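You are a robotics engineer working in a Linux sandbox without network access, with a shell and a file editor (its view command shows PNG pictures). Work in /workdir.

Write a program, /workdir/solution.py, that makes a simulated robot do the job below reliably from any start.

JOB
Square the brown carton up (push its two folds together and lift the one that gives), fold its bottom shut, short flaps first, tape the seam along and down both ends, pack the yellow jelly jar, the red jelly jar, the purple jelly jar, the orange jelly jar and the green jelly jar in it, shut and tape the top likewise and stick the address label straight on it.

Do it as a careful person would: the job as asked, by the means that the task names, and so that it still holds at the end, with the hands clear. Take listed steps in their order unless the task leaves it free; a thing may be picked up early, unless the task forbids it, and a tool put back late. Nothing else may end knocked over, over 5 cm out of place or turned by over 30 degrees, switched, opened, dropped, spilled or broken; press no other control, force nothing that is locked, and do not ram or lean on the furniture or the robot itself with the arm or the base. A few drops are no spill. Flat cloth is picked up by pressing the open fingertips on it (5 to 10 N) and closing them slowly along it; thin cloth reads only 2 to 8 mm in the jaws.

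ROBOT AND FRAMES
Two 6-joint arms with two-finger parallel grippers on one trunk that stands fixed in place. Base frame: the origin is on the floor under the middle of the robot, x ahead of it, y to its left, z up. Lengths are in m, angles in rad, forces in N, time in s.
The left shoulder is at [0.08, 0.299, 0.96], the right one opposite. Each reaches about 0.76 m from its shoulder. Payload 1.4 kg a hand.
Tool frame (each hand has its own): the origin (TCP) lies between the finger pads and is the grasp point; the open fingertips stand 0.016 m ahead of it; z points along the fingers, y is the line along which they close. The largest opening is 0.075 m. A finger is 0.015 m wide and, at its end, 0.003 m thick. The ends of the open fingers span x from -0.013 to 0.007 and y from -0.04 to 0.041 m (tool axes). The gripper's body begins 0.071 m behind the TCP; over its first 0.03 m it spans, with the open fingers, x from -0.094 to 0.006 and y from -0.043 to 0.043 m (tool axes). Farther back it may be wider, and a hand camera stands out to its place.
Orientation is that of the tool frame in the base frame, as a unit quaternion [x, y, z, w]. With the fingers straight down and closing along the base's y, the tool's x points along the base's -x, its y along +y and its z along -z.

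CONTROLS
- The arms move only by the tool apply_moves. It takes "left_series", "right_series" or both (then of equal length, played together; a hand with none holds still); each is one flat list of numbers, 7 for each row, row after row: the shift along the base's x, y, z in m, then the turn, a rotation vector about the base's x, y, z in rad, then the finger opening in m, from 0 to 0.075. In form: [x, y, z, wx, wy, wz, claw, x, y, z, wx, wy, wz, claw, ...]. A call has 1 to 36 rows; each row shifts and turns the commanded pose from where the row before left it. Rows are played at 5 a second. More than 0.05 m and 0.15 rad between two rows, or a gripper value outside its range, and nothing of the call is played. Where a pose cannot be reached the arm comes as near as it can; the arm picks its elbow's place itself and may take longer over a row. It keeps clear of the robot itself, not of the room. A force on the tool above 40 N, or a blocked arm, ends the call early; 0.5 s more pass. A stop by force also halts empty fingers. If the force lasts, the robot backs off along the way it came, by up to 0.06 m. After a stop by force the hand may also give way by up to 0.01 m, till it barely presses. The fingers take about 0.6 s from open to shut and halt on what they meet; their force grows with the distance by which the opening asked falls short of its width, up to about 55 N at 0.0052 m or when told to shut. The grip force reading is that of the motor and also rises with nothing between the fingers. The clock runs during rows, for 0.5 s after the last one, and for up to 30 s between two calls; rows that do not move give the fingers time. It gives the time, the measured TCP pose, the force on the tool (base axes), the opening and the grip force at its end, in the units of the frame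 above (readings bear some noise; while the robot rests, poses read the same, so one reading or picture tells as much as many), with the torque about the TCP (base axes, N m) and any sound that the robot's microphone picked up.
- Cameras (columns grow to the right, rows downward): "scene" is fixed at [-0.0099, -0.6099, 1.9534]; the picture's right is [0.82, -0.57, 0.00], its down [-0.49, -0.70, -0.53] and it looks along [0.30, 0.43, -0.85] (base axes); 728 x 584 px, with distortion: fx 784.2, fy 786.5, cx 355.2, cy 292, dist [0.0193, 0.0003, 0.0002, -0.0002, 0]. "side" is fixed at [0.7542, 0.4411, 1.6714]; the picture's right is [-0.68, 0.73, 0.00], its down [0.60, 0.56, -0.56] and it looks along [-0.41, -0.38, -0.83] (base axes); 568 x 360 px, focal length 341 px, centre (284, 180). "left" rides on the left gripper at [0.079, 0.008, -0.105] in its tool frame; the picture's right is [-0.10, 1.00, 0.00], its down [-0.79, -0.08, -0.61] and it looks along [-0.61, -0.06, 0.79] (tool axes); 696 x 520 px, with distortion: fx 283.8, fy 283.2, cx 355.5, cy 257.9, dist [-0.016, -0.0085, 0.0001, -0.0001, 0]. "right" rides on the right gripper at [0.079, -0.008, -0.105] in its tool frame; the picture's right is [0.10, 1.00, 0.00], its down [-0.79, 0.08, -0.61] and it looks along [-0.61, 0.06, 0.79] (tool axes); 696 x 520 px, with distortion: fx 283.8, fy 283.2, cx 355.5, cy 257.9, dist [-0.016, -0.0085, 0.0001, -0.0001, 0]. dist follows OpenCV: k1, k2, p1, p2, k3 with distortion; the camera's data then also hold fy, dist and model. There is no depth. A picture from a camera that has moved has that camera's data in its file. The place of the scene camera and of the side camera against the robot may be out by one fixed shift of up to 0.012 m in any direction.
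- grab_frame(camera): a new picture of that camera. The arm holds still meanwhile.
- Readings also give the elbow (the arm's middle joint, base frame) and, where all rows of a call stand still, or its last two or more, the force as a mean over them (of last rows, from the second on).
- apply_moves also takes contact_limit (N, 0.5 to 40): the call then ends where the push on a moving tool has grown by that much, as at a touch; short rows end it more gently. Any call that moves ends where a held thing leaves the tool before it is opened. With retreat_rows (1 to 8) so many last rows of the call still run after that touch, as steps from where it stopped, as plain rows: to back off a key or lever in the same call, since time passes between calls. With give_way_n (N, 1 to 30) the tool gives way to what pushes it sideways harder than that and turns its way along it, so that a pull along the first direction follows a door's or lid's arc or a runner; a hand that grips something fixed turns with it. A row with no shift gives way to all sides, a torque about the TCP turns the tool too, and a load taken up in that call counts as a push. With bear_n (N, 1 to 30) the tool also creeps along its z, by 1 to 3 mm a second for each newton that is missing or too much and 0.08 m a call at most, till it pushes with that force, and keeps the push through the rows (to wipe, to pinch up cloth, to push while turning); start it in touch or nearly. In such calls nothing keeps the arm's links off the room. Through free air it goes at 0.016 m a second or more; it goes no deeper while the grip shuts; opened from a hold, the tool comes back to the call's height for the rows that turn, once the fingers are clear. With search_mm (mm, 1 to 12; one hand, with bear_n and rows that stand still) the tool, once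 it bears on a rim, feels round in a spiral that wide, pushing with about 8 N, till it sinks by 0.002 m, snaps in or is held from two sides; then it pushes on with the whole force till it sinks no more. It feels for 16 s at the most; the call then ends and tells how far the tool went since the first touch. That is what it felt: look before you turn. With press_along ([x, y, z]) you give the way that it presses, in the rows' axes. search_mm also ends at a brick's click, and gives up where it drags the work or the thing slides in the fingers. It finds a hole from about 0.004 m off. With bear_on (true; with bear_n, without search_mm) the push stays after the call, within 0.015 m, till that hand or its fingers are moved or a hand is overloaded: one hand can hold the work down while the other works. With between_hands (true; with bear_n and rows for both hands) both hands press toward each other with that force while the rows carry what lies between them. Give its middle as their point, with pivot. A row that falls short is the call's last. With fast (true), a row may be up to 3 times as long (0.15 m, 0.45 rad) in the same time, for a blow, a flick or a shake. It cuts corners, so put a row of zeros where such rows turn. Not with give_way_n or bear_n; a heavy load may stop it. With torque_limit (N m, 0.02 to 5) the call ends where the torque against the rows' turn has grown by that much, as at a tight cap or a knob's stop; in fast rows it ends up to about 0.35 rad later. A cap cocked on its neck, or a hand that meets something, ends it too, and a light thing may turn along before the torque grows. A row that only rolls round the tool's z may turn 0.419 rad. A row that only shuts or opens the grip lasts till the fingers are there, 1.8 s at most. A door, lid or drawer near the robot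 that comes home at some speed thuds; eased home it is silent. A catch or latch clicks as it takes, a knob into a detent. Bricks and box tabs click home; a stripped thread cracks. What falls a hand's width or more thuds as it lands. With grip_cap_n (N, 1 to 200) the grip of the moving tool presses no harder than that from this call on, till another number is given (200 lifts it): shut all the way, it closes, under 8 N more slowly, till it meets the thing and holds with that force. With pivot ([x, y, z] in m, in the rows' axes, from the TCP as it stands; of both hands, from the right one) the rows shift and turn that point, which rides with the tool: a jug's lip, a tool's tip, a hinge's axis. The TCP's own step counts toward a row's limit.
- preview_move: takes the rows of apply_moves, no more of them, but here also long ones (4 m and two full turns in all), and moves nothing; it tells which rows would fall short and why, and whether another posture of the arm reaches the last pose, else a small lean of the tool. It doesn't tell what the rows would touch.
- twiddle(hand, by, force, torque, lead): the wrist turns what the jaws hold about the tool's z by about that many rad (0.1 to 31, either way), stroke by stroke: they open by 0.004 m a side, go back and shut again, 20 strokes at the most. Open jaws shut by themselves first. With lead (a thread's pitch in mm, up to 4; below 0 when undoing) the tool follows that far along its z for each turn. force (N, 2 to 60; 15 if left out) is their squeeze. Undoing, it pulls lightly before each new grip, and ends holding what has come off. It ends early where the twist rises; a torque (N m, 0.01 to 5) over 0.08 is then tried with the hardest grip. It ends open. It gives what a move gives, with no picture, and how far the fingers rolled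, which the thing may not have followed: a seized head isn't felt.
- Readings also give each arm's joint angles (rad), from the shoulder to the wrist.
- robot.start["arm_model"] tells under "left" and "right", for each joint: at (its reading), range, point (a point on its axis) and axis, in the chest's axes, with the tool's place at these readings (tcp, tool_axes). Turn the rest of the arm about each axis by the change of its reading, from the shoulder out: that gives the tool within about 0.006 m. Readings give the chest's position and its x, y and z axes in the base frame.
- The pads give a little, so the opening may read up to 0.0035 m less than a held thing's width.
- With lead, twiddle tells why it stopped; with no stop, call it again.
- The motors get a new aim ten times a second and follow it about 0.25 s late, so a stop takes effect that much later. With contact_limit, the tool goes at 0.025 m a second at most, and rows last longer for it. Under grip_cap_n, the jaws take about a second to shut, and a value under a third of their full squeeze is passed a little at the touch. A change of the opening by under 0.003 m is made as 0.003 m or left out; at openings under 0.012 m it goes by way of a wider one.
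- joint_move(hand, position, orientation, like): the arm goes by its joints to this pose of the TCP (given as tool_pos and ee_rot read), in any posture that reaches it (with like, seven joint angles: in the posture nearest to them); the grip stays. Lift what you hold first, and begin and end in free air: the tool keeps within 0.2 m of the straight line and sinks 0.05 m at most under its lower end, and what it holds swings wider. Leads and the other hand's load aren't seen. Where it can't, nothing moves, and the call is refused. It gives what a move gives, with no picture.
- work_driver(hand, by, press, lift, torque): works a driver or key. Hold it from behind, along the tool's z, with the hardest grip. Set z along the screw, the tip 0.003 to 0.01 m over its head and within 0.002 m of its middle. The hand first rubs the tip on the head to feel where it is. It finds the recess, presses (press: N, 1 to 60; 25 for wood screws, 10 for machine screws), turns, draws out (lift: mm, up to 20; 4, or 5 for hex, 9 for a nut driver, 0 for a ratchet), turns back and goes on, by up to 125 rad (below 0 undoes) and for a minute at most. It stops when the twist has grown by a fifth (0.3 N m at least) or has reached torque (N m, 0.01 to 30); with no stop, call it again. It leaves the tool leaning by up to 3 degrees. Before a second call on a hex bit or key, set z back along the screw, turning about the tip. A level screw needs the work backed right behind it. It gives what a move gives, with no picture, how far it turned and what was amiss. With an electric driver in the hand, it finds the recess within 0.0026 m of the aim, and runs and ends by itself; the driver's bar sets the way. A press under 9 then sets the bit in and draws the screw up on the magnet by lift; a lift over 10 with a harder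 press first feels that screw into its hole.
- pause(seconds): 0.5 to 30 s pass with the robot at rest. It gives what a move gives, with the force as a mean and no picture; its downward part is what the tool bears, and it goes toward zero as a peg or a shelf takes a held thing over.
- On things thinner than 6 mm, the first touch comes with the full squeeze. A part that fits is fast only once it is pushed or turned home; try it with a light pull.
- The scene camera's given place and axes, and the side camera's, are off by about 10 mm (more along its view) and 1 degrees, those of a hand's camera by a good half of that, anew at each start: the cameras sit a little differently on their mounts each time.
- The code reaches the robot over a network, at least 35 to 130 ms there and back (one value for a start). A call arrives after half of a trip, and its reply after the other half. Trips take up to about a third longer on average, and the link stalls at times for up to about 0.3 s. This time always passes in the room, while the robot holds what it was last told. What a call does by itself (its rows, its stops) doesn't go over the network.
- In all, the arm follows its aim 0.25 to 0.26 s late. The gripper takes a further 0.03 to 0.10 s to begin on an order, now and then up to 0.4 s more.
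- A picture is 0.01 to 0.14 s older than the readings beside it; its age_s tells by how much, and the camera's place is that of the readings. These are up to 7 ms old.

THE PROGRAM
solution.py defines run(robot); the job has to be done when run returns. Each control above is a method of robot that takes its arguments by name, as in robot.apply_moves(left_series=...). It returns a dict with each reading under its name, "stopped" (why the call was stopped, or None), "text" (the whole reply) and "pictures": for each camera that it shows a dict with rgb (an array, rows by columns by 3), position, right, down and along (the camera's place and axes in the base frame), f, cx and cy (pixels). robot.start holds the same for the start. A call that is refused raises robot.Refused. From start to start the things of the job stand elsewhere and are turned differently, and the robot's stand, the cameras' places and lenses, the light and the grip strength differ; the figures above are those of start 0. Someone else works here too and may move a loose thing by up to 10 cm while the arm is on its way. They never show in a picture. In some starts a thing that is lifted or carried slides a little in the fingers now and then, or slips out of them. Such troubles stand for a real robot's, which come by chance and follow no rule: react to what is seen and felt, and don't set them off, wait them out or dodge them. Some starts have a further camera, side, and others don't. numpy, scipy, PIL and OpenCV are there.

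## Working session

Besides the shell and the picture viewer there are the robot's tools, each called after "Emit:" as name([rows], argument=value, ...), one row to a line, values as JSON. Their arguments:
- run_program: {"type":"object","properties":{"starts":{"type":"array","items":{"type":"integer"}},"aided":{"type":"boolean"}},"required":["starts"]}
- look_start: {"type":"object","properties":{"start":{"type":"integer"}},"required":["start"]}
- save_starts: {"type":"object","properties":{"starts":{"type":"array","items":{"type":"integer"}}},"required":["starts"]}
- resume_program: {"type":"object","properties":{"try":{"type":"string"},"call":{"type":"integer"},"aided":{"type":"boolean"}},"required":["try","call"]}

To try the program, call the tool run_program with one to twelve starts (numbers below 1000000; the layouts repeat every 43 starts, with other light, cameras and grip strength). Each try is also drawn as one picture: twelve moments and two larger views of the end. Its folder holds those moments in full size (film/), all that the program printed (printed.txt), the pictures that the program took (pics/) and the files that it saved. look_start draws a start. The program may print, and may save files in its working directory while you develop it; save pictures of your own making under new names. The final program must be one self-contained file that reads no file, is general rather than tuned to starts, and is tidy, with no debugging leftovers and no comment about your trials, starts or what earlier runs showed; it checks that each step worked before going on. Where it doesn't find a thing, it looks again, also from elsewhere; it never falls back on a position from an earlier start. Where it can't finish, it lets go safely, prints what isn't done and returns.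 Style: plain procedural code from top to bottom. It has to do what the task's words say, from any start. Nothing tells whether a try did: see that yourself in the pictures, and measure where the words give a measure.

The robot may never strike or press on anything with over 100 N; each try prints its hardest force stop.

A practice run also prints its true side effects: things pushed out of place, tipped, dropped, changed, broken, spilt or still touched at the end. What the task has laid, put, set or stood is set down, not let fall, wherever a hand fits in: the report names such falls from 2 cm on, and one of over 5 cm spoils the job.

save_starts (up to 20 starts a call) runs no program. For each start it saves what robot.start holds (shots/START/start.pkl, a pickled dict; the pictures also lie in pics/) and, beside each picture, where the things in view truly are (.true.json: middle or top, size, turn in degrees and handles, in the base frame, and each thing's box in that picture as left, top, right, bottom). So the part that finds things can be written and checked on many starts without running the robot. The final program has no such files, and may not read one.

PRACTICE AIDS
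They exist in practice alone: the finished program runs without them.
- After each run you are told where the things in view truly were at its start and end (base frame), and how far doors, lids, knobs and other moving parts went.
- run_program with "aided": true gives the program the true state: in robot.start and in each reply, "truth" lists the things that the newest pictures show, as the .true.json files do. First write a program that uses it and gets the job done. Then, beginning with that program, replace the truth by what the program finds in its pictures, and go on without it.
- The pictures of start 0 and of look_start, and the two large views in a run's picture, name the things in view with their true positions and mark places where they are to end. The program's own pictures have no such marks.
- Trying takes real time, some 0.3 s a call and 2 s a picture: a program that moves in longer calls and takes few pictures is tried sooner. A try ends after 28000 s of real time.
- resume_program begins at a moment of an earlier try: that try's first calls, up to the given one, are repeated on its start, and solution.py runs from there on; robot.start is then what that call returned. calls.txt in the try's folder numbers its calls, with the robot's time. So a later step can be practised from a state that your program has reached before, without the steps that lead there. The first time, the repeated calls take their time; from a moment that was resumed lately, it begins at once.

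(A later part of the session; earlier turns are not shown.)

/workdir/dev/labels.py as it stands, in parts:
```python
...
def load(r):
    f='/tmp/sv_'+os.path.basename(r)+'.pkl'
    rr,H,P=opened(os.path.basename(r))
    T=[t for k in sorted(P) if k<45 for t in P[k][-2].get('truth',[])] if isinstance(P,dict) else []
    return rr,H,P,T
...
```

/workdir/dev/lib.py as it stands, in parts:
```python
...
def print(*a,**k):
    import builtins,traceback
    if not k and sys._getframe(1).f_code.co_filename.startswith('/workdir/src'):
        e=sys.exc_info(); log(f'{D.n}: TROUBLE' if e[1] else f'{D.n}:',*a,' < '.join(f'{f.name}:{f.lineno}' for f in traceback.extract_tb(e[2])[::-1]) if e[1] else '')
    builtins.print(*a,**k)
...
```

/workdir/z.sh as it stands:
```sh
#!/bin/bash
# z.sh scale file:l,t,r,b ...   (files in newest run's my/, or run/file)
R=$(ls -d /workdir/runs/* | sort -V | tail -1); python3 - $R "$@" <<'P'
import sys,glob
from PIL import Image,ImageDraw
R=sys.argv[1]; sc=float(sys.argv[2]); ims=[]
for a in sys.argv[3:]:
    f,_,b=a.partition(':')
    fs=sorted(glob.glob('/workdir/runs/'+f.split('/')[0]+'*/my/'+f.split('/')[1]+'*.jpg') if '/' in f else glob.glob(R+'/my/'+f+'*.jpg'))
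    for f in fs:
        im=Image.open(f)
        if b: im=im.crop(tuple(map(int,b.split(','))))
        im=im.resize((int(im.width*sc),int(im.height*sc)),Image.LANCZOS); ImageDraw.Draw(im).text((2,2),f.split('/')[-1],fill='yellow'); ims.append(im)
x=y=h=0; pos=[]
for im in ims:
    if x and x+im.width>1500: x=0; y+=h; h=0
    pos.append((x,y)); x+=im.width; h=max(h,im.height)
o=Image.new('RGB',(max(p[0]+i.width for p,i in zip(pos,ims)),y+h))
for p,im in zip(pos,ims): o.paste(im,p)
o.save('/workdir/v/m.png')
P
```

View /workdir/v/m.png

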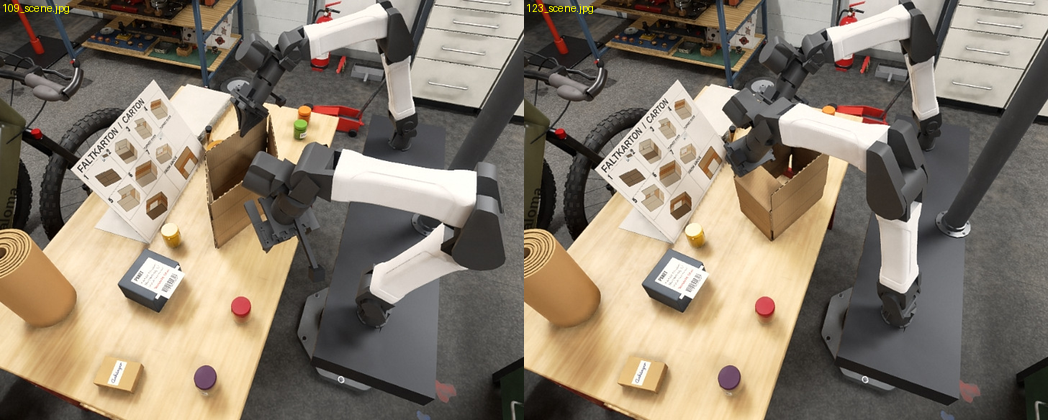

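```bash
cd /workdir && ./z.sh 1.05 139_start378/107 139_start378/108 139_start378/121 139_start378/122; for r in runs/13[789]_*; do grep -B1 "STEP 2" $r/log.txt | head -1 | cut -c1-130 | sed "s|^|$(basename $r) |"; done
```

```text
137_start193 184: see 0.43 (0.431,0.038) t0 y-115 s53 [-3 7 4 -3] | err[-1 0 -3] y0.1 s-1 t92 bb4 rw54
137_start240 110: see 0.53 (0.451,0.050) t0 y-119 s55 [ 1 13 4 0] | err[-2 2 -2] y-0.3 s3 t91 bb3 rw52
137_start241 108: see 0.54 (0.444,0.049) t0 y-118 s53 [-6 9 8 -1] | err[-1 -2 -4] y0.2 s2 t92 bb3 rw51
137_start242 179: see 0.55 (0.439,0.047) t0 y-118 s54 [-5 12 4 -2] | err[2 -1 -4] y-0.1 s-0 t91 bb2 rw54
137_start243 233: see 0.59 (0.439,0.043) t0 y-117 s53 [-1 6 3 1] | err[0 1 -2] y-0.5 s1 t91 bb2 rw52
137_start245 107: see 0.65 (0.450,0.055) t0 y-117 s51 [1 0 2 2] | err[-1 -1 1] y0.8 s0 t90 rw50
137_start246 113: see 0.47 (0.445,0.049) t0 y-118 s51 [-2 7 -2 -3] | err[4 1 -4] y0.0 s-1 t92 bb2 rw52
137_start251 145: see 0.53 (0.452,0.057) t0 y-119 s58 [1 5 3 3] | err[-5 2 -2] y-0.4 s3 t91 bb2 rw55
137_start252 114: see 0.55 (0.450,0.045) t0 y-119 s53 [-2 5 2 0] | err[-1 3 -2] y0.3 s0 t91 bb2 rw53
137_start254 130: see 0.55 (0.448,0.053) t0 y-118 s56 [ 2 5 -3 3] | err[0 0 2] y0.5 s-0 t89 rw56
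137_start256 128: see 0.56 (0.449,0.058) t0 y-117 s57 [-3 3 5 -1] | err[-1 -2 -1] y0.7 s1 t91 rw56
137_start257 133: see 0.50 (0.452,0.060) t0 y-118 s51 [-2 12 5 0] | err[-2 -1 0] y0.8 s1 t91 bb2 rw49
138_start193 176: see 0.49 (0.439,0.041) t0 y-117 s53 [-2 7 4 -1] | err[1 1 -2] y0.4 s-1 t91 bb3 rw54
138_start246 111: see 0.61 (0.456,0.060) t0 y-118 s49 [-1 8 -2 0] | err[1 -1 -2] y-0.1 s-0 t91 rw49
138_start252 107: see 0.54 (0.449,0.047) t0 y-119 s52 [-3 6 2 0] | err[1 3 -3] y-0.8 s-0 t92 bb3 rw52
138_start301 108: see 0.57 (0.452,0.058) t0 y-118 s52 [1 1 2 3] | err[-1 -1 1] y0.6 s-0 t90 rw52
138_start303 89: see 0.55 (0.444,0.053) t0 y-117 s53 [-5 12 4 -2] | err[1 0 -1] y0.8 s-1 t91 bb2 rw54
138_start304 106: see 0.56 (0.448,0.057) t0 y-118 s56 [-1 4 -1 4] | err[-1 0 0] y-0.1 s1 t90 rw55
138_start305 113: see 0.64 (0.445,0.054) t0 y-118 s57 [-1 3 3 0] | err[-1 0 0] y0.2 s0 t90 rw57
138_start306 113: see 0.63 (0.454,0.057) t0 y-118 s49 [-1 0 -2 0] | err[-2 1 -2] y0.6 s-1 t89 rw50
138_start311 112: see 0.63 (0.453,0.055) t0 y-119 s50 [-1 11 3 2] | err[-1 1 -2] y-0.2 s0 t91 bb2 rw50
138_start314 108: see 0.57 (0.435,0.042) t0 y-117 s55 [5 5 3 0] | err[0 1 -1] y0.5 s0 t91 bb3 rw55
138_start319 109: see 0.56 (0.450,0.053) t0 y-117 s49 [-3 8 2 -2] | err[0 -1 -1] y1.3 s-1 t91 rw49
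138_start320 254: see 0.47 (0.436,0.049) t0 y-119 s55 [-8 -5 -1 0] | err[-15 4 2] y-0.8 s-2 t92 bb2 rw57
139_start246 112: see 0.56 (0.448,0.055) t0 y-118 s53 [-6 6 0 -2] | err[1 0 -3] y-0.1 s-1 t91 rw54
139_start305 110: see 0.61 (0.444,0.053) t0 y-119 s57 [-2 8 3 -3] | err[-1 -1 -1] y-0.5 s0 t91 rw57
139_start320 159: see 0.58 (0.416,0.012) t0 y-111 s54 [-3 7 0 0] | err[1 0 -1] y-0.6 s-0 t91 rw54
139_start350 108: see 0.53 (0.447,0.057) t0 y-118 s56 [-3 12 3 0] | err[-2 -1 -1] y0.9 s1 t91 rw55
139_start352 111: see 0.57 (0.447,0.052) t0 y-118 s54 [-3 4 3 -1] | err[0 0 -2] y-0.0 s0 t91 rw54
139_start353 130: see 0.64 (0.431,0.034) t0 y-114 s56 [ 1 2 -1 2] | err[1 -1 0] y0.3 s-1 t90 rw57
139_start367 283: see 0.63 (0.455,0.041) t0 y-116 s37 [1 1 0 3] | err[0 1 1] y-0.1 s-0 t89 rw37
139_start373 159: see 0.51 (0.410,0.013) t-0 y-113 s57 [-4 5 3 3] | err[-1 -7 -5] y-3.1 s2 t92 bb3 rw55
139_start376 108: see 0.56 (0.444,0.050) t0 y-117 s57 [-2 4 2 1] | err[1 0 -2] y-0.0 s-0 t91 rw57
139_start377 138: see 0.59 (0.448,0.053) t0 y-119 s55 [-3 4 2 2] | err[-1 2 -2] y-0.4 s1 t91 bb3 rw54
139_start378 109: see 0.43 (0.462,0.050) t0 y-119 s55 [-1 -2 -3 -6] | err[-4 -3 -6] y0.5 s0 t83 bb-3 rw55
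139_start379 179: see 0.51 (0.443,0.050) t0 y-117 s57 [-3 9 2 0] | err[1 0 -1] y0.6 s0 t91 bb3 rw57
```

View /workdir/v/m.png

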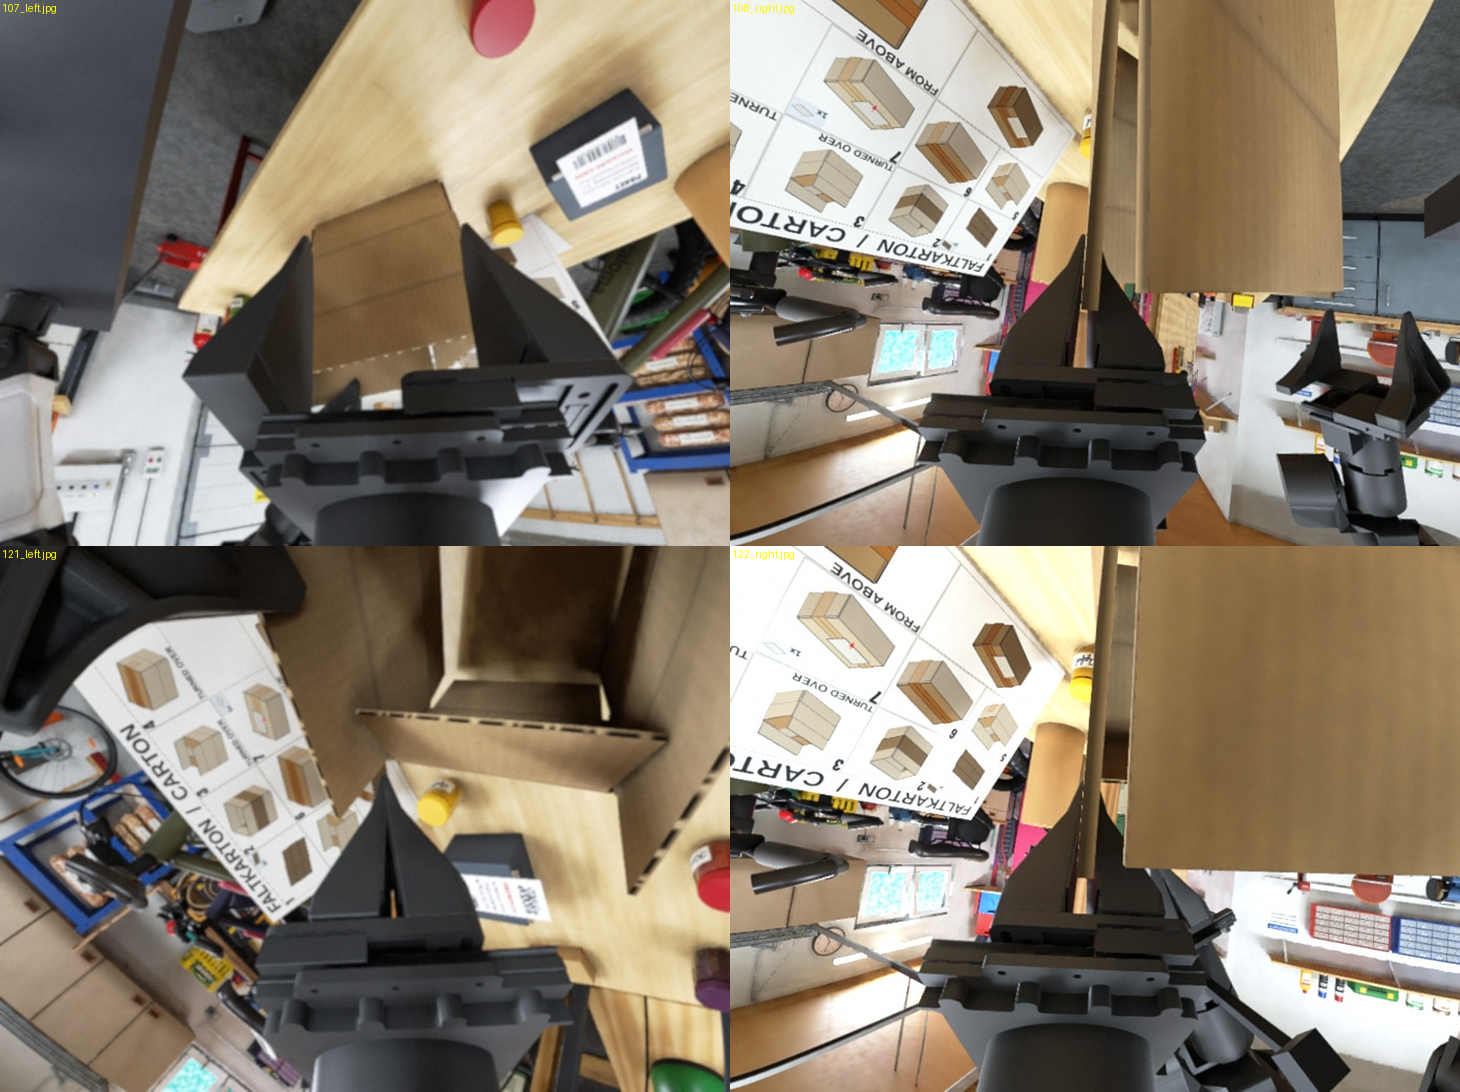

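```bash
cd /workdir && ./z.sh 1.6 139_start378/040_scene:220,90,520,360 139_start378/046_scene:220,90,520,360 139_start378/061_scene:220,90,520,360 139_start378/077_scene:220,90,520,360 139_start378/091_scene:220,90,520,360 139_start378/095_scene:220,90,520,360 139_start378/109_scene:220,90,520,360 139_start378/123_scene:220,90,520,360 139_start378/152_scene:220,90,520,360; python3 - <<'P'
import json,glob
for f in sorted(glob.glob('/workdir/runs/139_start378/my/*_track.pkl'))[:1]:
    import pickle; d=pickle.load(open(f,'rb')); print(type(d), d.keys() if hasattr(d,'keys') else len(d))
P
cat dev/lib.py | head -120
```

```text
<class 'tuple'> 6
# dev harness: production parts + logging, resume, cached calibration
import inspect,glob,os,json,pickle,sys,hashlib,time
for _f in sorted(glob.glob('/workdir/src/*.py')): exec(compile(open(_f).read(),_f,'exec'))
from PIL import Image
np.set_printoptions(precision=3,suppress=True,linewidth=200)
L,R_=LEFT,RIGHT
class D: n=0; hist={}; tag=''; quiet=False
def log(*a):
    with open('log.txt','a') as f: print(*a,file=f)
def truth(name): return [t for t in S.reply.get('truth',[]) if t['name']==name]
def t2m(p): return S.t2m[0]@vec(*p)+S.t2m[1]
def tsum():
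    o={''.join(w[0] for w in t['name'].split()[2:4]):t['now'] for t in S.reply.get('truth',[]) if 'now' in t}
    return ' '.join(f'{k}{v:.0f}' for k,v in sorted(o.items()) if k not in('bw','lw') and (abs(v)>2 or k=='rw'))
def cerr(b):
    "model minus truth: middle (mm, carton axes), yaw, skew, true tilt"
    t=truth('brown carton')
    if not t or not hasattr(S,'t2m') or 'centre' not in t[0]: return None
    c=t2m(t[0]['centre']); k=min((6,9),key=lambda k:np.linalg.norm(b.boxes[k][0]-c))
    w={x['name'].split()[2]:x['now'] for x in S.reply['truth'] if x['name'].endswith(' wall')}
    sk=w.get('right',w.get('left',180-w.get('back',180-b.skew))); sk=sk if k==6 and (b.skew-90)*(sk-90)>-50 or b.skew<60 else 180-sk if b.under>45 else sk
    dy=(b.yaw-t[0]['yaw']-np.degrees(rotvec(S.t2m[0])[2])+90)%180-90; A=rot_z(-rad(dy))@b.axes
    mid=c+(1 if k==6 else -1)*A@vec(HALF_WIDTH*np.cos(rad(sk)),HALF_WIDTH*np.sin(rad(sk))+CARD/2,0)+A[:,2]*WALL/2
    return np.r_[(b.middle-mid)@b.axes*1000,dy,b.skew-sk,t[0]['tilt']]
def terr(b):
    e=cerr(b)
    return '' if e is None else f"err{e[:3].round().astype(int)} y{e[3]:.1f} s{e[4]:.0f} t{e[5]:.0f}".replace('[ ','[')
def herr(name,p,R):
    "model minus truth (mm, thing axes)"
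    if not hasattr(S,'t2m'): return ''
    f=lambda x:str((x*1000).round().astype(int)).replace('[ ','[')
    if name==GUN:
        t=truth('red tape gun')
        if not t or 'handles' not in t[0]: return ''
        a,b=(vec(-.1383,.0499,0)-(t2m(t[0]['centre'])-p)@R),(vec(-.232,.033,0)-(t2m(t[0]['handles'][0])-p)@R)
        return 'h'+f(b)+'r'+f(b+(a-b)*2.5)
    t=truth('address label' if name==LABEL else 'jelly jar'); c=p+R@vec(0,0,0.0325*(name!=LABEL))
    return f(min(((c-t2m(x['centre']))@R for x in t if 'centre' in x),key=np.linalg.norm,default=0*EZ))
def snap():
    D.hist[D.n]=pickle.dumps({k:v for k,v in vars(S).items() if k not in('robot','reply','views','points','doubt')})
    with open('hist.pkl','ab') as f: pickle.dump((D.n,D.hist[D.n]),f)
_call,_play,_look=call,play,look
def call(name,**a):
    if name=='grab_frame' and S.swaying: call('pause',seconds=0.5)
    snap(); r=_call(name,**a); D.n+=1
    if r.get('stopped'): log(f'#{D.n}',name,str(r['stopped'])[:150])
    if name=='grab_frame':
        p=r['pictures'][a['camera']]; os.makedirs('my',exist_ok=True); Image.fromarray(p['rgb']).save(f"my/{D.n:03d}_{a['camera']}.jpg",quality=93,subsampling=0)
    return r
def show(hs,tag=''):
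    r=S.reply; out=f"#{D.n} [{r['time_s']:.0f}] {tag} "
    for h in hs:
        p,R=where(h); c,Rc=S.aim[h][:2]
        out+=f"{h[0].upper()}{p} e{((p-c)*1000).round().astype(int)} r{np.degrees(np.linalg.norm(rotvec(R@Rc.T))):.0f} F{np.round(force(h)).astype(int)} o{opening(h)*1000:.0f} g{r[h+'_gripper_force']:.0f} "
    if r['stopped']: out+=' STOP '+str(r['stopped'])[:80]
    for k in r:
        if 'reach' in k or 'leant' in k or 'sound' in k or 'hear' in k: out+=f' {k[:60] if 'leant' in k else k[:24]}:{str(r[k])[:90]}'
    log(' '.join(out.split()).replace('[ ','['))
def caller(): return [f.function for f in inspect.stack(0)[2:] if f.function not in('move','move_both','push_with','shift','steer','<listcomp>')][0][:12]
def play(rows):
    try: _play(rows)
    finally:
        pickle.dump((D.n,S.command,{k:v for k,v in S.reply.items() if k!='pictures'},caller()),open('replies.pkl','ab'))
        if not D.quiet or S.reply['stopped'] or any('reach' in k or 'leant' in k for k in S.reply): show(rows,caller())
def note(*a): log(f'{D.n}:',' '.join(' '.join(str(x.round(1) if isinstance(x,np.ndarray) and abs(x).max()>1 else x) for x in a).split()).replace('np.float64',''))
def look(hand,picture=None):
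    v=_look(hand,picture)
    v['file']=os.path.abspath(f'my/{D.n:03d}_{hand}')
    if picture is None: pickle.dump({k:x for k,x in v.items() if k not in('rgb','smooth','free')},open(f"my/{D.n:03d}_{hand}.pkl",'wb'))
    return v
grab=look
def revive(V):
    S.held=getattr(S,'held',{h:balls() for h in HANDS})
    for i,v in enumerate(V):
        v['smooth']=cv2.GaussianBlur(v['rgb'].astype(np.float32),(0,0),0.7); v.setdefault('claw',0.075)
        if 'other arm' in v: v['arms']=v['other arm']
        if 'arms' not in v:
            o=V[i^1] if len(V)==20 else None; v['arms']=arm_balls(o['hand'],o['joints']+S.errors[o['hand']][:6],0.075) if o else balls()
        v['free']=free_pixels(v)
    return V
def lean(V): return [{k:x for k,x in v.items() if k not in('smooth','free')} for v in V]
_follow=follow_carton
def follow_carton(views,box,*spread):
    t0=time.time(); b,sc=_follow(views,box,*spread)
    pickle.dump(([v['file'] for v in views],box,spread,b,S.reply.get('truth',[]),getattr(S,'t2m',None)),open(f'my/{D.n:03d}_track.pkl','wb'))
    note(f'see {sc:.2f} ({b.middle[0]:.3f},{b.middle[1]:.3f}) t{(b.table-S.table)*1000:.0f} y{b.yaw:.0f} s{b.skew:.0f}',b.flaps.round().astype(int),'|',terr(b),tsum())
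    return b,sc
_calibrate=calibrate
def calibrate():
    f=S.cache
    if os.path.exists(f) and type(S.robot).__name__=='Fake':
        e,_,_,V=pickle.load(open(f,'rb')); S.errors.update(e); S.aim={h:(*where(h),WIDE,NO_PUSH) for h in HANDS}; return revive(V)
    return _calibrate()
def init(robot,src=None,n=None):
    begin(robot); D.n=0; D.hist={}; D.quiet=True
    if src:
        src=glob.glob(f'/workdir/runs/{src}*')[0]; f=open(src+'/hist.pkl','rb')
        try:
            while 1: k,v=pickle.load(f); D.hist[k]=v
        except EOFError: pass
        with open('hist.pkl','wb') as g:
            for k in D.hist:
                if k<n: pickle.dump((k,D.hist[k]),g)
        vars(S).update(pickle.loads(D.hist[n])); S.trim={h:v.copy() for h,v in S.trim.items()}; D.n=n; S.grip=getattr(S,'grip',{h:None for h in HANDS}); return
    fresh(robot); survey()
def fresh(robot):
    key=hashlib.md5(repr([robot.start['left_tool_pos'],robot.start['right_tool_pos'],robot.start['pictures']['left']['f']]).encode()).hexdigest()[:8]
    S.cache=f'/workdir/cache/{key}.pkl'; log(os.getcwd(),key)
_survey=survey
def survey():
    T0=S.robot.start.get('truth',[]); n0=note; sc=[]; globals()['note']=lambda *a:sc.append(a[1])
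    try: _survey()
    finally: globals()['note']=n0; note('survey',*sc,np.degrees(S.errors[LEFT][:6]).round().astype(int),np.degrees(S.errors[RIGHT][:6]).round().astype(int))
    P=np.array([t['centre'] for t in T0 if t['name'] in('jelly jar','address label') and 'centre' in t])
    if len(P)>2:
        M=np.array([t.p+EZ*0.032*(n!=LABEL) for n,t in S.things.items() if n!=GUN]); Q=M[cdist(P,M).argmin(1)]
        a,b=P-P.mean(0),Q-Q.mean(0); A=rot_z(np.arctan2(np.cross(a,b)[:,2].sum(),(a*b)[:,:2].sum())); S.t2m=(A,Q.mean(0)-A@P.mean(0)); note('t2m resid',(np.linalg.norm(P@A.T+S.t2m[1]-Q,axis=1)*1000).round())
STEPS[0]=(STEPS[0][0],survey)
def print(*a,**k):
    import builtins,traceback
```

View /workdir/v/m.png

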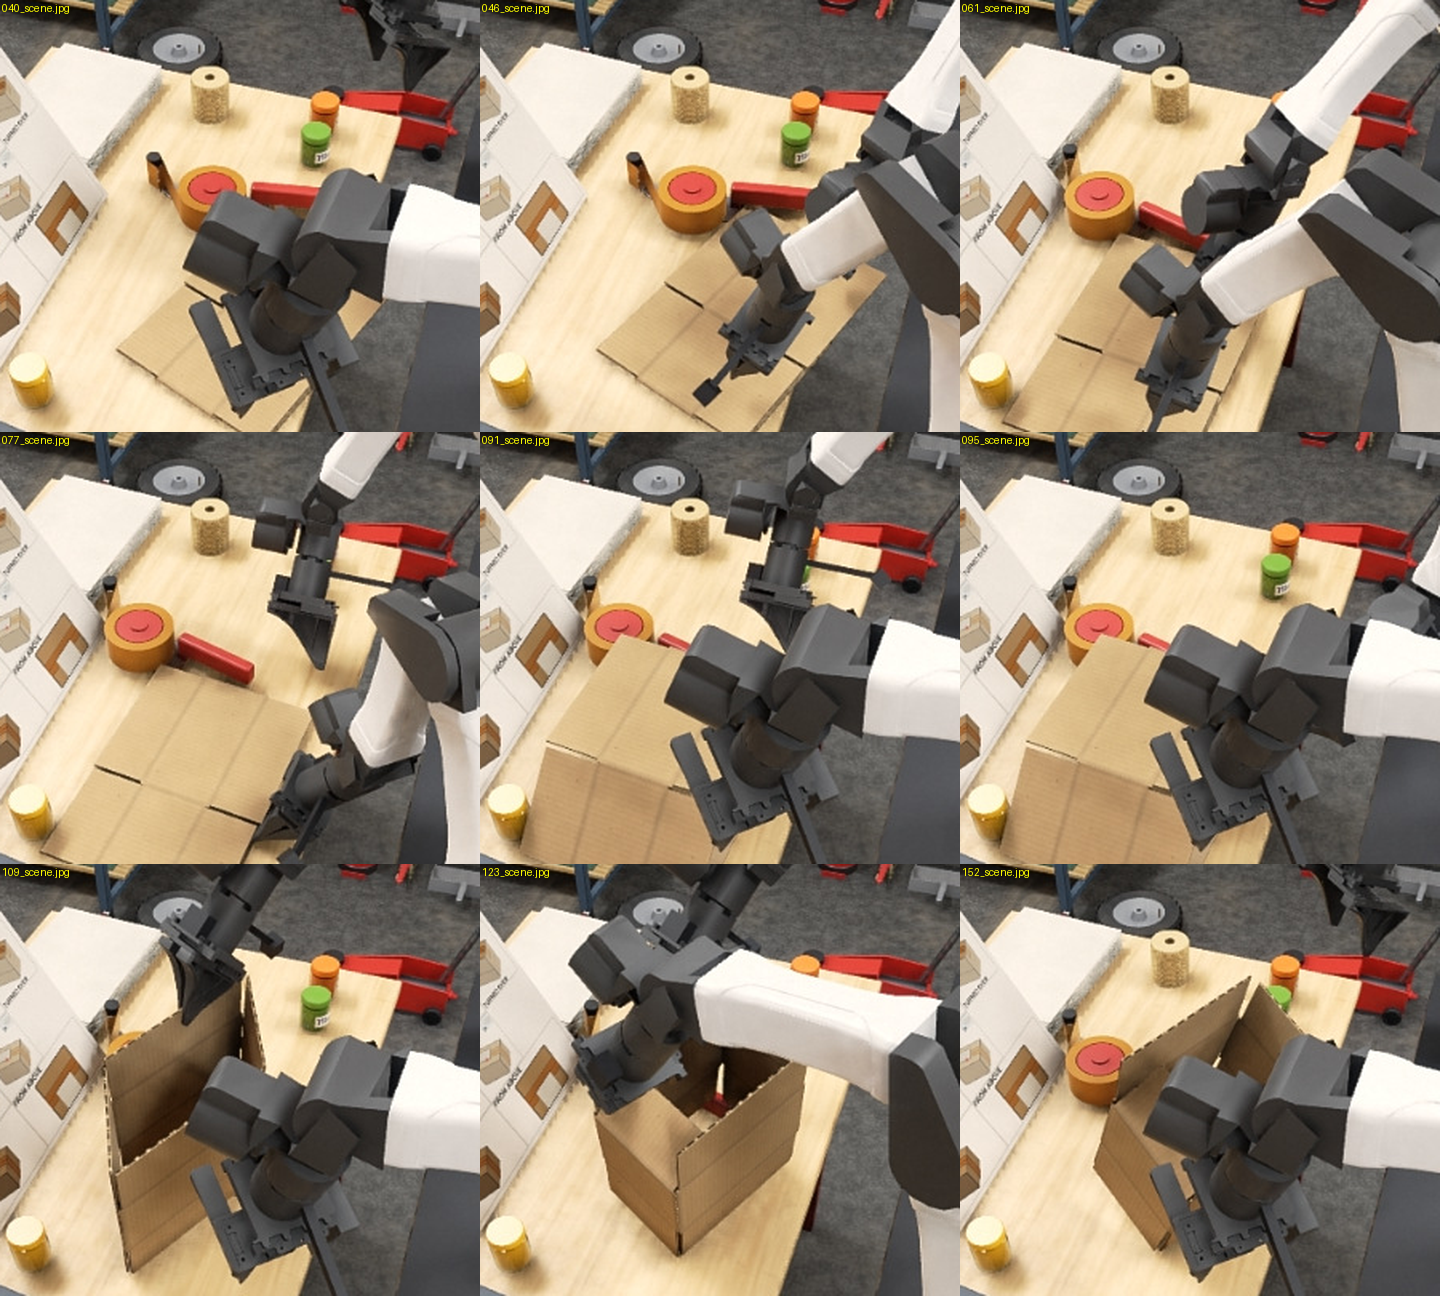

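```bash
cd /workdir && for r in $(ls -d runs/1[23][0-9]_* | sort -V); do [ -f $r/log.txt ] && grep -E "^#[0-9]+ \[.*left the tool" $r/log.txt | cut -c1-110 | sed "s|^|$(basename $r) |"; done; echo; ls -d runs/1[23][0-9]_* | wc -l; cat src/n_jars.py src/m_turn.py
```

```text
123_start5 #132 [254] travel R[0.424 -0.191 1.048] e[0 0 0] r0 F[1 0 1] o0 g40 STOP stopped in row 8 (right hand): the he
123_start5 #283 [502] take_gun R[0.521 -0.263 0.87 ] e[0 0 0] r0 F[0 0 0] o0 g37 STOP stopped in row 6 (right hand): the 
124_start3 #180 [342] back_off R[0.399 -0.107 1.013] e[0 0 0] r0 F[0 0 -3] o18 g0 STOP stopped in row 5 (right hand): the
124_start5 #338 [638] back_off R[0.374 -0.104 0.992] e[0 0 0] r0 F[-1 0 -2] o30 g0 STOP stopped in row 4 (right hand): th
124_start8 #314 [601] back_off R[0.377 -0.107 0.986] e[0 0 0] r0 F[0 0 -3] o31 g0 STOP stopped in row 3 (right hand): the
124_start35 #597 [1032] take_gun R[0.523 -0.502 0.88 ] e[0 0 0] r0 F[1 0 0] o0 g42 STOP stopped in row 5 (right hand): the
129_start56 #561 [839] take_jar R[0.474 -0.543 0.864] e[0 0 0] r0 F[-2 1 0] o0 g44 STOP stopped in row 5 (right hand): the
129_start65 #526 [786] take_jar L[0.365 0.313 0.893] e[0 0 0] r0 F[1 0 0] o0 g40 STOP stopped in row 5 (left hand): the he
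129_start71 #406 [621] take_jar R[0.665 -0.008 0.891] e[0 0 0] r0 F[-1 -1 -2] o0 g43 STOP stopped in row 5 (right hand): t
133_start124 #387 [612] take_jar L[0.434 0.344 0.896] e[0 0 0] r0 F[0 0 -1] o0 g30 STOP stopped in row 5 (left hand): the h
134_start130 #443 [689] take_jar L[0.466 0.406 0.88 ] e[0 0 0] r0 F[-1 0 -1] o0 g42 STOP stopped in row 5 (left hand): the 
134_start130 #606 [917] travel R[0.558 -0.148 1.091] e[0 0 0] r0 F[-1 0 0] o0 g42 STOP stopped in row 17 (right hand): the 
134_start138 #541 [837] travel R[0.553 -0.422 0.994] e[0 0 0] r0 F[0 0 0] o0 g45 STOP stopped in row 5 (right hand): the he
134_start152 #717 [1114] take_gun R[0.475 -0.275 0.865] e[0 0 0] r0 F[0 1 0] o0 g38 STOP stopped in row 5 (right hand): the
135_start136 #554 [856] travel R[0.616 -0.233 0.998] e[0 0 0] r0 F[-1 0 0] o0 g44 STOP stopped in row 6 (right hand): the h
135_start173 #291 [414] take_gun R[0.523 -0.461 0.877] e[0 0 0] r0 F[0 -1 1] o0 g43 STOP stopped in row 6 (right hand): the
135_start186 #519 [779] take_jar R[0.505 -0.518 0.877] e[0 0 0] r0 F[1 0 0] o0 g37 STOP stopped in row 4 (right hand): the 
135_start188 #393 [616] take_jar L[0.463 0.544 0.895] e[0 0 0] r0 F[0 -1 0] o0 g43 STOP stopped in row 5 (left hand): the h
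135_start188 #465 [734] take_jar L[0.4 0.432 0.896] e[0 0 0] r0 F[-3 -1 0] o0 g0 STOP stopped in row 5 (left hand): the hel
137_start251 #839 [1222] travel R[0.502 -0.418 0.856] e[0 0 0] r0 F[3 -1 0] o0 g39 STOP stopped in row 27 (right hand): the
137_start252 #662 [925] take_jar L[0.39 0.333 0.896] e[0 0 0] r0 F[-1 -1 -1] o0 g39 STOP stopped in row 5 (left hand): the 
138_start246 #427 [645] take_jar L[0.491 0.561 0.889] e[0 0 0] r0 F[2 2 0] o0 g41 STOP stopped in row 5 (left hand): the he
138_start305 #417 [655] take_jar L[0.475 0.316 0.89 ] e[0 0 0] r0 F[0 1 0] o0 g46 STOP stopped in row 5 (left hand): the he
138_start311 #681 [1002] take_gun R[0.509 -0.264 0.877] e[0 0 0] r0 F[1 0 0] o0 g41 STOP stopped in row 5 (right hand): the
138_start314 #860 [1282] travel R[0.492 -0.43 0.848] e[0 0 0] r0 F[-1 1 -2] o0 g43 STOP stopped in row 4 (right hand): the 
139_start320 #586 [851] take_jar R[0.519 -0.555 0.89 ] e[0 0 0] r0 F[-2 0 -1] o0 g38 STOP stopped in row 5 (right hand): th
139_start320 #611 [879] take_jar R[0.516 -0.554 0.898] e[0 0 0] r0 F[1 0 0] o0 g40 STOP stopped in row 5 (right hand): the 
139_start320 #920 [1331] travel R[0.458 -0.416 0.849] e[0 0 0] r0 F[0 -1 0] o0 g40 STOP stopped in row 24 (right hand): the
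139_start350 #697 [985] travel R[0.466 -0.359 0.956] e[0 0 0] r0 F[0 1 -1] o0 g34 STOP stopped in row 5 (right hand): the h

156


# ---------------------------------------------------------------- the jars

# For each hand, the places in the carton that it can fill: u, w, and the hand's heading and tilt there.
SLOTS = {LEFT: [(-0.075, -0.014, 0, -12), (0.075, -0.014, 180, -12), (0.0, -0.016, 0, -6)],
         RIGHT: [(0.039, 0.042, -100, -12), (-0.039, 0.042, -90, -12), (0.0, -0.042, 75, -12)]}
PACKING_TILT, RIGHTING, FLOOR, TIGHT = -12, (0, -30), 2 * CARD, -0.5


def jar_grip(p, heading, tilt, claw=0.07):
    """From above the fingers hold the lid; from the side they reach farther round the jar."""
    R, height, short = pointing(heading, tilt), np.interp(tilt, (20, 60), (0.057, 0.047)), np.interp(tilt, (15, 45), (0.008, 0))
    return p + height * EZ - short * R[:, 2] + 0.003 * R[:, 0], R, claw, NO_PUSH


def jar_heading(hand, name, p, tilt, packing=False):
    """The hand's heading for a jar that stands at p, and how well it fits, now or when the carton stands ready for packing."""
    outward = np.degrees(np.arctan2(*(p - ARM_BASE[hand])[1::-1]))
    boxes = thing_boxes(name) + (upright(WORKING_PLACES[0]).boxes if packing and S.box.stance == LYING else S.box.boxes)
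    return choose([outward + a * s for a in (0, 20, 40, 60, 75, 90, 100, 108) for s in (1, -1)],
                  lambda heading: spare(hand, [jar_grip(p, heading, tilt)], boxes, back=0.05), 0.7)


def holds_jar(hand):
    return holds(hand, 0.04, 0.068)


def check_jar(hand):
    if not holds_jar(hand):
        raise Trouble(f"the {hand} hand has no hold of the jar")


def take_jar(hand, name, tilt):
    def grip_on(jar):
        heading, fit = jar_heading(hand, name, jar.p, tilt)
        if fit < TIGHT:
            raise Trouble(f"the {name} jar cannot be gripped")
        return jar_grip(jar.p, heading, tilt)

    goal = approach(hand, name, grip_on, 0.07)
    move(hand, backed(goal, 0.03), speed=0.1)
    settle(hand, within=0.003)
    if S.attempt < 3 and has_moved(name, hand):
        raise Trouble(f"the {name} jar is no longer between the fingers")
    move(hand, goal, speed=0.06)
    note("reach", miss(hand)[:3] @ goal[1] * 1000)
    if miss(hand)[:3] @ goal[1][:, 2] > 0.012:
        raise Trouble(f"something keeps the fingers from the {name} jar")
    settle(hand)
    close(hand)
    check_jar(hand)
    (place, R), p, axes = where(hand), S.things[name].p, goal[1] @ pointing(0, tilt).T
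    hold(hand, name, p + axes[:, 1] * (axes[:, 1] @ (place - p)), axes)
    move(hand, *[bring(hand, held_pose(hand)[0] + z * EZ, axes) for z in (0.02, 0.06, 0.1)], speed=0.12)
    check_jar(hand)


def carry_jar(hand, p, R):
    travel(hand, bring(hand, p, R))
    check_jar(hand)


def put_jar(hand, p, R):
    carry_jar(hand, p + 0.1 * EZ, R)
    set_down(hand, p, R, min(opening(hand) + 0.022, WIDE))
    move(hand, backed(S.aim[hand], 0.07), speed=0.1)


def stand_jar(hand, spot):
    """Sets the jar down on the table."""
    tilt = np.degrees(np.arctan2(S.grip[hand].R[2, 0], -S.grip[hand].R[2, 2]))
    put_jar(hand, spot, rot_z(rad(jar_heading(hand, S.grip[hand].name, spot, tilt)[0])))


def hands_for(name):
    return sorted(HANDS, key=lambda hand: -SIDE[hand] * S.things[name].p[1])


def in_the_way(p):
    """Whether a jar there hinders opening the carton or turning it over."""
    if S.box.under > 45:
        return False
    swept = [box for skew in (2, OVERBEND) for box in lying(ground(S.box), skew).boxes]
    return (p[0] < 0.58 and -0.23 < p[1] < 0.3) or (p[0] < 0.61 and abs(p[1]) < 0.2) or room_round(p, swept) < 0.03


def room_round(p, boxes):
    return gaps(balls((*p + 0.03 * EZ, JAR_RADIUS)), boxes)[0]


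def fetching(hand, name, packing=False):
    """The hand's tilt for taking the jar from where it stands, and how well it fits."""
    return choose(range(0, 60, 4), lambda tilt: jar_heading(hand, name, S.things[name].p, tilt, packing)[1], 0.7)


def free_spots(hand, name):
    """Places on the hand's side where the jar would be out of the way, roomy and near ones first."""
    def room(spot):
        return min(room_round(spot, thing_boxes(name) + S.box.boxes), room_round(spot, S.things[GUN].boxes) - 0.03)

    spots = [vec(x, y * SIDE[hand], S.table) for x in (0.37, 0.395, 0.42, 0.445, 0.47) for y in np.arange(S.reach[hand], 0.2, -0.02)]
    return sorted((s for s in spots if room(s) > 0.015 and not in_the_way(s)),
                  key=lambda s: 0.1 * np.linalg.norm(s - S.things[name].p) - min(room(s), 0.05))


def parking(hand, name):
    """The hand's tilt for moving the jar, a spot for it, and how well both fit."""
    tilt, fit = fetching(hand, name)
    spot, fit_there = choose(free_spots(hand, name) * int(fit > TIGHT),
                             lambda s: min(jar_heading(hand, name, s, tilt)[1], jar_heading(hand, name, s, PACKING_TILT, True)[1]), 0.7)
    return tilt, spot, min(fit, fit_there)


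def park_jar(name):
    """Stands the jar where it is out of the way and can be gripped for packing."""
    hand, fit = choose(hands_for(name), lambda h: parking(h, name)[2], 0.5)
    if fit < TIGHT:
        raise Trouble(f"the {name} jar cannot be moved")
    tilt, spot, _ = parking(hand, name)
    note("park", name, hand, tilt, spot, fit)
    take_jar(hand, name, tilt)
    stand_jar(hand, spot)
    rest(hand)


def side_grip(p, R, turned, tilt):
    """Round a fallen jar, with the hand heading toward its lid or foot; or from end to end, if it is turned across."""
    axes = R @ pointing(turned, tilt)
    return p + R @ (0.013 * (turned % 180 == 0), 0, 0.002) + 0.003 * axes[:, 0], axes, WIDE, NO_PUSH


def move_fallen_jar(hand, fallen, grip, p, R):
    goal = approach(hand, fallen, lambda jar: side_grip(jar.p, jar.R, *grip), 0.07)
    move(hand, backed(goal, 0.03), goal, speed=0.06)
    settle(hand)
    close(hand)
    check_jar(hand)
    jar, closing = S.things[fallen], goal[1][:, 1]
    hold(hand, fallen, jar.p + closing * (closing @ (where(hand)[0] - jar.p)), jar.R)
    shift(hand, 0.1 * EZ, speed=0.12)
    put_jar(hand, p, R)


def right_jar(name):
    """Stands a fallen jar up at a free spot; if the grip for that does not fit where it lies, it is first laid there."""
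    def fit(hand, p, R, grip):
        return spare(hand, [side_grip(p, R, *grip)], thing_boxes(fallen) + S.box.boxes, back=0.05)

    def laid(spot, yaw):
        return spot + JAR_RADIUS * EZ, rot_z(rad(yaw))

    def stood(spot, yaw):
        return spot + JAR_HEIGHT / 2 * EZ, rot_z(rad(yaw)) @ rot_y(-np.pi / 2)

    def best_yaw(spot, posed, *grips):
        return choose(range(0, 360, 15), lambda yaw: min(fit(hand, *posed(spot, yaw), g) for g in grips), 0.7)

    fallen, jar = FALLEN[name], S.things[FALLEN[name]]
    options = [(hand, (turned + across, tilt)) for across in (0, 90) for tilt in (RIGHTING[1], 0, -15, 15, 30, 45)
               for hand in hands_for(fallen) for turned in (0, 180)]
    (hand, grip), here = choose(options, lambda option: fit(option[0], jar.p, jar.R, option[1]), 0.5)
    spot, there = choose(free_spots(hand, fallen), lambda s: min(best_yaw(s, stood, RIGHTING)[1], best_yaw(s, laid, grip, RIGHTING)[1]), 0.5)
    note("right", hand, grip, here, spot, there)
    if min(here, there) < TIGHT:
        raise Trouble(f"the {name} jar has fallen over where it cannot be gripped")
    if grip != RIGHTING:
        move_fallen_jar(hand, fallen, grip, *laid(spot, best_yaw(spot, laid, grip, RIGHTING)[0]))
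    move_fallen_jar(hand, fallen, RIGHTING, *stood(spot, best_yaw(spot, stood, RIGHTING)[0]))
    del S.things[fallen]
    S.things[name] = thing(name, spot, np.eye(3))
    rest(hand)


def packing_hand(name):
    """The hand that can grip the jar for packing and has a slot left, or None."""
    for hand in hands_for(name):
        if len(S.packed[hand]) < 3 and jar_heading(hand, name, S.things[name].p, PACKING_TILT)[1] > 0.5:
            return hand
    return None


def clear_the_way():
    """Moves the jars that are in the carton's way, or would be out of reach behind it."""
    for name in JARS:
        if name not in S.things:
            seek(name)
    for name in sorted(JARS, key=lambda n: S.things[n].p[0]):
        if in_the_way(S.things[name].p) or all(fetching(hand, name, True)[1] < 0.5 for hand in hands_for(name)):
            park_jar(name)


def pack_jar(name):
    """Lowers the jar into its slot: nearer the middle at first, and leaning till the gripper's back has passed the flaps' edges."""
    def over_slot(height, inward, lean=0):
        place = vec(u, w, height - WALL - CARD) - inward * unit((u, 2 * w, 0))
        return S.box.middle + S.box.axes @ place, S.box.axes @ rot_z(rad(heading)) @ rot_y(-rad(lean))

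    if name not in S.things:
        seek(name)
    if not packing_hand(name):
        park_jar(name)
    hand = packing_hand(name)
    u, w, heading, tilt = SLOTS[hand][len(S.packed[hand])]
    take_jar(hand, name, tilt)
    carry_jar(hand, *over_slot(0.2, 0.02))
    see_carton(0.005, 2)
    way = [reachable(hand, bring(hand, *over_slot(*step))) for step in ((0.2, 0.02), (0.15, 0.02), (0.11, 0.01, 6), (0.075, 0.004, 6), (0.05, 0.002))]
    for stretch in (way[:2], way[2:4], way[4:]):
        move(hand, *stretch, speed=0.08)
        settle(hand, within=0.003, most=3)
        note("in", miss(hand)[:3] * 1000, herr(name, *held_pose(hand)), terr(S.box))
        if not holds_jar(hand) or np.linalg.norm(miss(hand)[:3]) > 0.012:
            raise Trouble(f"the {name} jar does not go in")
    set_down(hand, *over_slot(FLOOR, 0), 0.056)
    S.packed[hand].append(name)
    del S.things[name]
    move(hand, *[(p, R, 0.056, NO_PUSH) for p, R, _, _ in way[::-1][:-1]], speed=0.12)
    rest(hand)


# ---------------------------------------------------------------- turning the carton over

SQUEEZE, PIVOT, LYING_PLACES = 7, vec(0, -0.04, -0.005), [(0.435, 0), (0.43, -0.02), (0.425, -0.04)]
# The carton's pitch, the share of its way, and the gap under it.
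TIPPING = [(0, 0, 0.008), (15, 0.2, 0.012), (30, 0.5, 0.012), (45, 0.8, 0.012), (60, 1, 0.012), (75, 1, 0.012), (90, 1, 0.01), (90, 1, -0.002)]


def squeezing(centre, yaw, pitch=0.0, gap=0.0, press=0.0):
    """Both hands' fingertips on the end walls of a carton that is placed like this, near the wall that is to come on top."""
    waypoints = {}
    for hand, lean, aslant, spin in ((LEFT, 60 + pitch / 8, 34, 30), (RIGHT, 42 + pitch / 3, 40, 300)):
        out, along = END[hand] * EX, vec(0, np.sin(rad(lean)), -np.cos(rad(lean)))
        R = tool_axes(along * np.cos(rad(aslant)) - out * np.sin(rad(aslant)), -out) @ rot_z(rad(spin))
        base = frame(centre, rot_z(rad(yaw)) @ rot_x(-rad(pitch)))
        waypoints[hand] = on(base, out * (HALF_LENGTH + CARD + 0.003 + gap) + PIVOT, R, 0.0, -press * out)
    return waypoints


def tip_over():
    """Lifts the carton between both hands and lays it down with its open end toward the robot; its own weight turns it that way too."""
    def way_to(goal):
        for pitch, share, height in TIPPING:
            depth = (WALL / 2 + FLAP) * np.cos(rad(pitch)) + (HALF_WIDTH + CARD) * np.sin(rad(pitch))
            yield vec(*(centre + share * (goal - centre))[:2], S.table + depth + height), yaw + share * (-90 - yaw), pitch

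    def room(goal):
        tipped = [(place, rot_z(rad(yaw)) @ rot_x(-rad(pitch))) for place, yaw, pitch in way_to(goal) if pitch > 20]
        return room_on_way([frame(place + axes[:, 2] * WALL / 2, axes) for place, axes in tipped])

    for hand, waypoint in squeezing(body(S.box) + 0.03 * EZ, S.box.yaw, 0, 0.04).items():
        travel(hand, waypoint)
    see_carton(0.005, 2)
    centre, yaw = body(S.box), S.box.yaw
    together(squeezing(centre, yaw, 0, 0.02), speed=0.1)
    settle(*HANDS)
    together(squeezing(centre, yaw), *[squeezing(centre, yaw, 0, 0, SQUEEZE)] * 2, speed=0.04)
    goal, _ = choose([vec(x, y, S.table + HALF_WIDTH + CARD) for x, y in LYING_PLACES], room, 0.015)
    note("tip", *goal[:2], _)
    together(*[squeezing(*step, 0, SQUEEZE) for step in way_to(goal)], speed=0.05)
    together(*[squeezing(goal + up * EZ, -90, 90, gap) for up, gap in ((0, 0), (0, 0.02), (0.05, 0.04))], speed=0.05)
    S.box = carton(goal[0] - WALL / 2, goal[1], S.table, -90, 90, [0] * 4, LYING, 90)
    rest(*HANDS)
    see_carton(0.012, 6)
```

```bash
cd /workdir && cat src/o_label.py; ./z.sh 1.0 139_start350/757_scene 139_start350/717
```

```text
# ---------------------------------------------------------------- the label

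LABEL_YAW, LABEL_LANE, FAR_END, FREE_LENGTH, ASIDE = -166, -0.027, -0.057, 0.1, 0.4


def turn_for_label():
    """Pushes the near wall by its left end, so that the carton turns till the left hand can lay the label along it."""
    see_carton(0.005, 2)
    for _ in range(3):
        pivot = S.box.middle + 0.085 * S.box.axes[:, 0]
        if S.box.yaw > LABEL_YAW + 9:
            middle = pivot + rot_z(rad(LABEL_YAW - S.box.yaw)) @ (S.box.middle - pivot)
            push_carton(LEFT, vec(-0.085, -HALF_WIDTH - CARD, -0.03), EY, ACROSS_FLAT, 0.0, middle, LABEL_YAW)


def make_room_for_label():
    """Pushes the carton to the right while the left hand would meet it on taking the label."""
    for _ in range(3):
        room = gaps(pose_balls(LEFT, label_grip(S.things[LABEL])), S.box.boxes).min()
        if room < 0.008:
            note("room", room)
            middle = S.box.middle + min(0.022 - room, 0.04) * S.box.axes[:, 1]
            push_carton(LEFT, vec(-0.01, -HALF_WIDTH - CARD, -0.04), EY, pointing(90, 30), 0.06, middle, S.box.yaw)


def still_on_feeder(label):
    return agreement([look(camera) for camera in CAMERAS], outline_at(label.p, label.R, [LABEL_EDGES], [FEEDER]), 3) > 0.5


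def seen_on_carton(views):
    spots = S.box.middle + (patch(-0.045, 0.045, -0.03, 0.03) + (0, LABEL_LANE, CARD)) @ S.box.axes.T
    return any(colour_layer([view], spots[None], "white").mean() > 0.35 for view in views)


def label_grip(label):
    """Open jaws over and under the end that stands out from the feeder."""
    def at_tilt(tilt):
        return on(frame(label.p, label.R), (0.014 - LABEL_HALF[0], 0, 0), pointing(0, tilt, -90), 0.03)

    return at_tilt(choose((62, 56, 68, 50), lambda tilt: spare(LEFT, [at_tilt(tilt)], back=0.08))[0])


def take_label():
    rest(RIGHT, aside=ASIDE)
    goal = approach(LEFT, LABEL, label_grip, 0.08)
    label = S.things[LABEL]
    move(LEFT, (goal[0] - 0.03 * label.R[:, 0], *goal[1:]), speed=0.06)
    settle(LEFT)
    move(LEFT, goal, speed=0.04)
    settle(LEFT)
    close(LEFT)
    move(LEFT, *[pose(LEFT, goal[0] + label.R @ by) for by in ((-0.01, 0, 0.015), (-0.03, 0, 0.055), (-0.05, 0, 0.115))], speed=0.035)
    hold(LEFT, LABEL, *where(LEFT))
    S.things["feeder"] = label
    travel(LEFT, laying(34, 0.05))
    if still_on_feeder(label):
        unhold(LEFT)
        S.things[LABEL] = S.things.pop("feeder")
        raise Trouble("the label stayed on the feeder")


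def laying(slope, up=0.0):
    """The left hand, which holds the label at this slope with its far end on the carton."""
    a = rad(slope)
    return at(FAR_END + FREE_LENGTH * np.cos(a), LABEL_LANE, 0.004 + up + FREE_LENGTH * np.sin(a), pointing(180, 68, -90))


def press_label():
    """The right fingertips come down on the label's far end and wipe on to its middle."""
    R, _ = choose([pointing(h, t, r) for t in (35, 25, 45) for h in (230, 215, 245) for r in (0, 90, -90)],
                  lambda R: spare(RIGHT, [at(FAR_END + s, LABEL_LANE, z, R) for s, z in ((0.02, 0.04), (0.05, 0.006))], (), other_arm(RIGHT)))
    note("wiper", _, [(t.get("centre"), t.get("yaw"), t.get("tilt")) for t in truth(LABEL)])
    travel(RIGHT, at(FAR_END + 0.015, LABEL_LANE, 0.046, R))
    settle(RIGHT)
    move(RIGHT, wiping(0.015, 0), wiping(0.015, 6), wiping(0.05, 6), wiping(0.05, 11), speed=0.04)


def wiping(along, press):
    return at(FAR_END + along, LABEL_LANE, 0.006, S.box.axes.T @ S.aim[RIGHT][1], 0.0, (0, 0, -press))


def lay_label():
    """The left hand lays the label down from its far end; the right one holds it there while the left draws off."""
    rest(RIGHT, aside=ASIDE)
    see_carton(0.004, 1)
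    travel(LEFT, laying(34, 0.03), speed=0.1)
    settle(LEFT)
    move(LEFT, *[laying(slope) for slope in (34, 25, 15, 6)], speed=0.04)
    settle(LEFT)
    press_label()
    unhold(LEFT)
    S.label_on = True
    move(LEFT, *[pose(LEFT, claw=0.012)] * 3)
    back, place = S.box.axes[:, 0], S.aim[LEFT][0]
    move(LEFT, pose(LEFT, place + 0.035 * back), pose(LEFT, place + 0.04 * back + 0.04 * EZ), speed=0.03)
    shift(LEFT, vec(0, 0.1, 0.04))
    rest(LEFT)


def wipe_label():
    if not busy(RIGHT):
        press_label()
    move(RIGHT, wiping(0.05, 5), wiping(0.108, 5), speed=0.04)
    lift_off(RIGHT)
    rest(RIGHT)
    view = look_from(LEFT, -0.02, -0.02, 0.08, pointing(120, 25))
    see_carton(0.005, 2)
    note("label", truth(LABEL), [t.get("yaw") for t in truth("brown carton")])
    if not seen_on_carton([view, *S.views]):
        S.label_on = False
        raise Trouble("the label is not on the carton")
```

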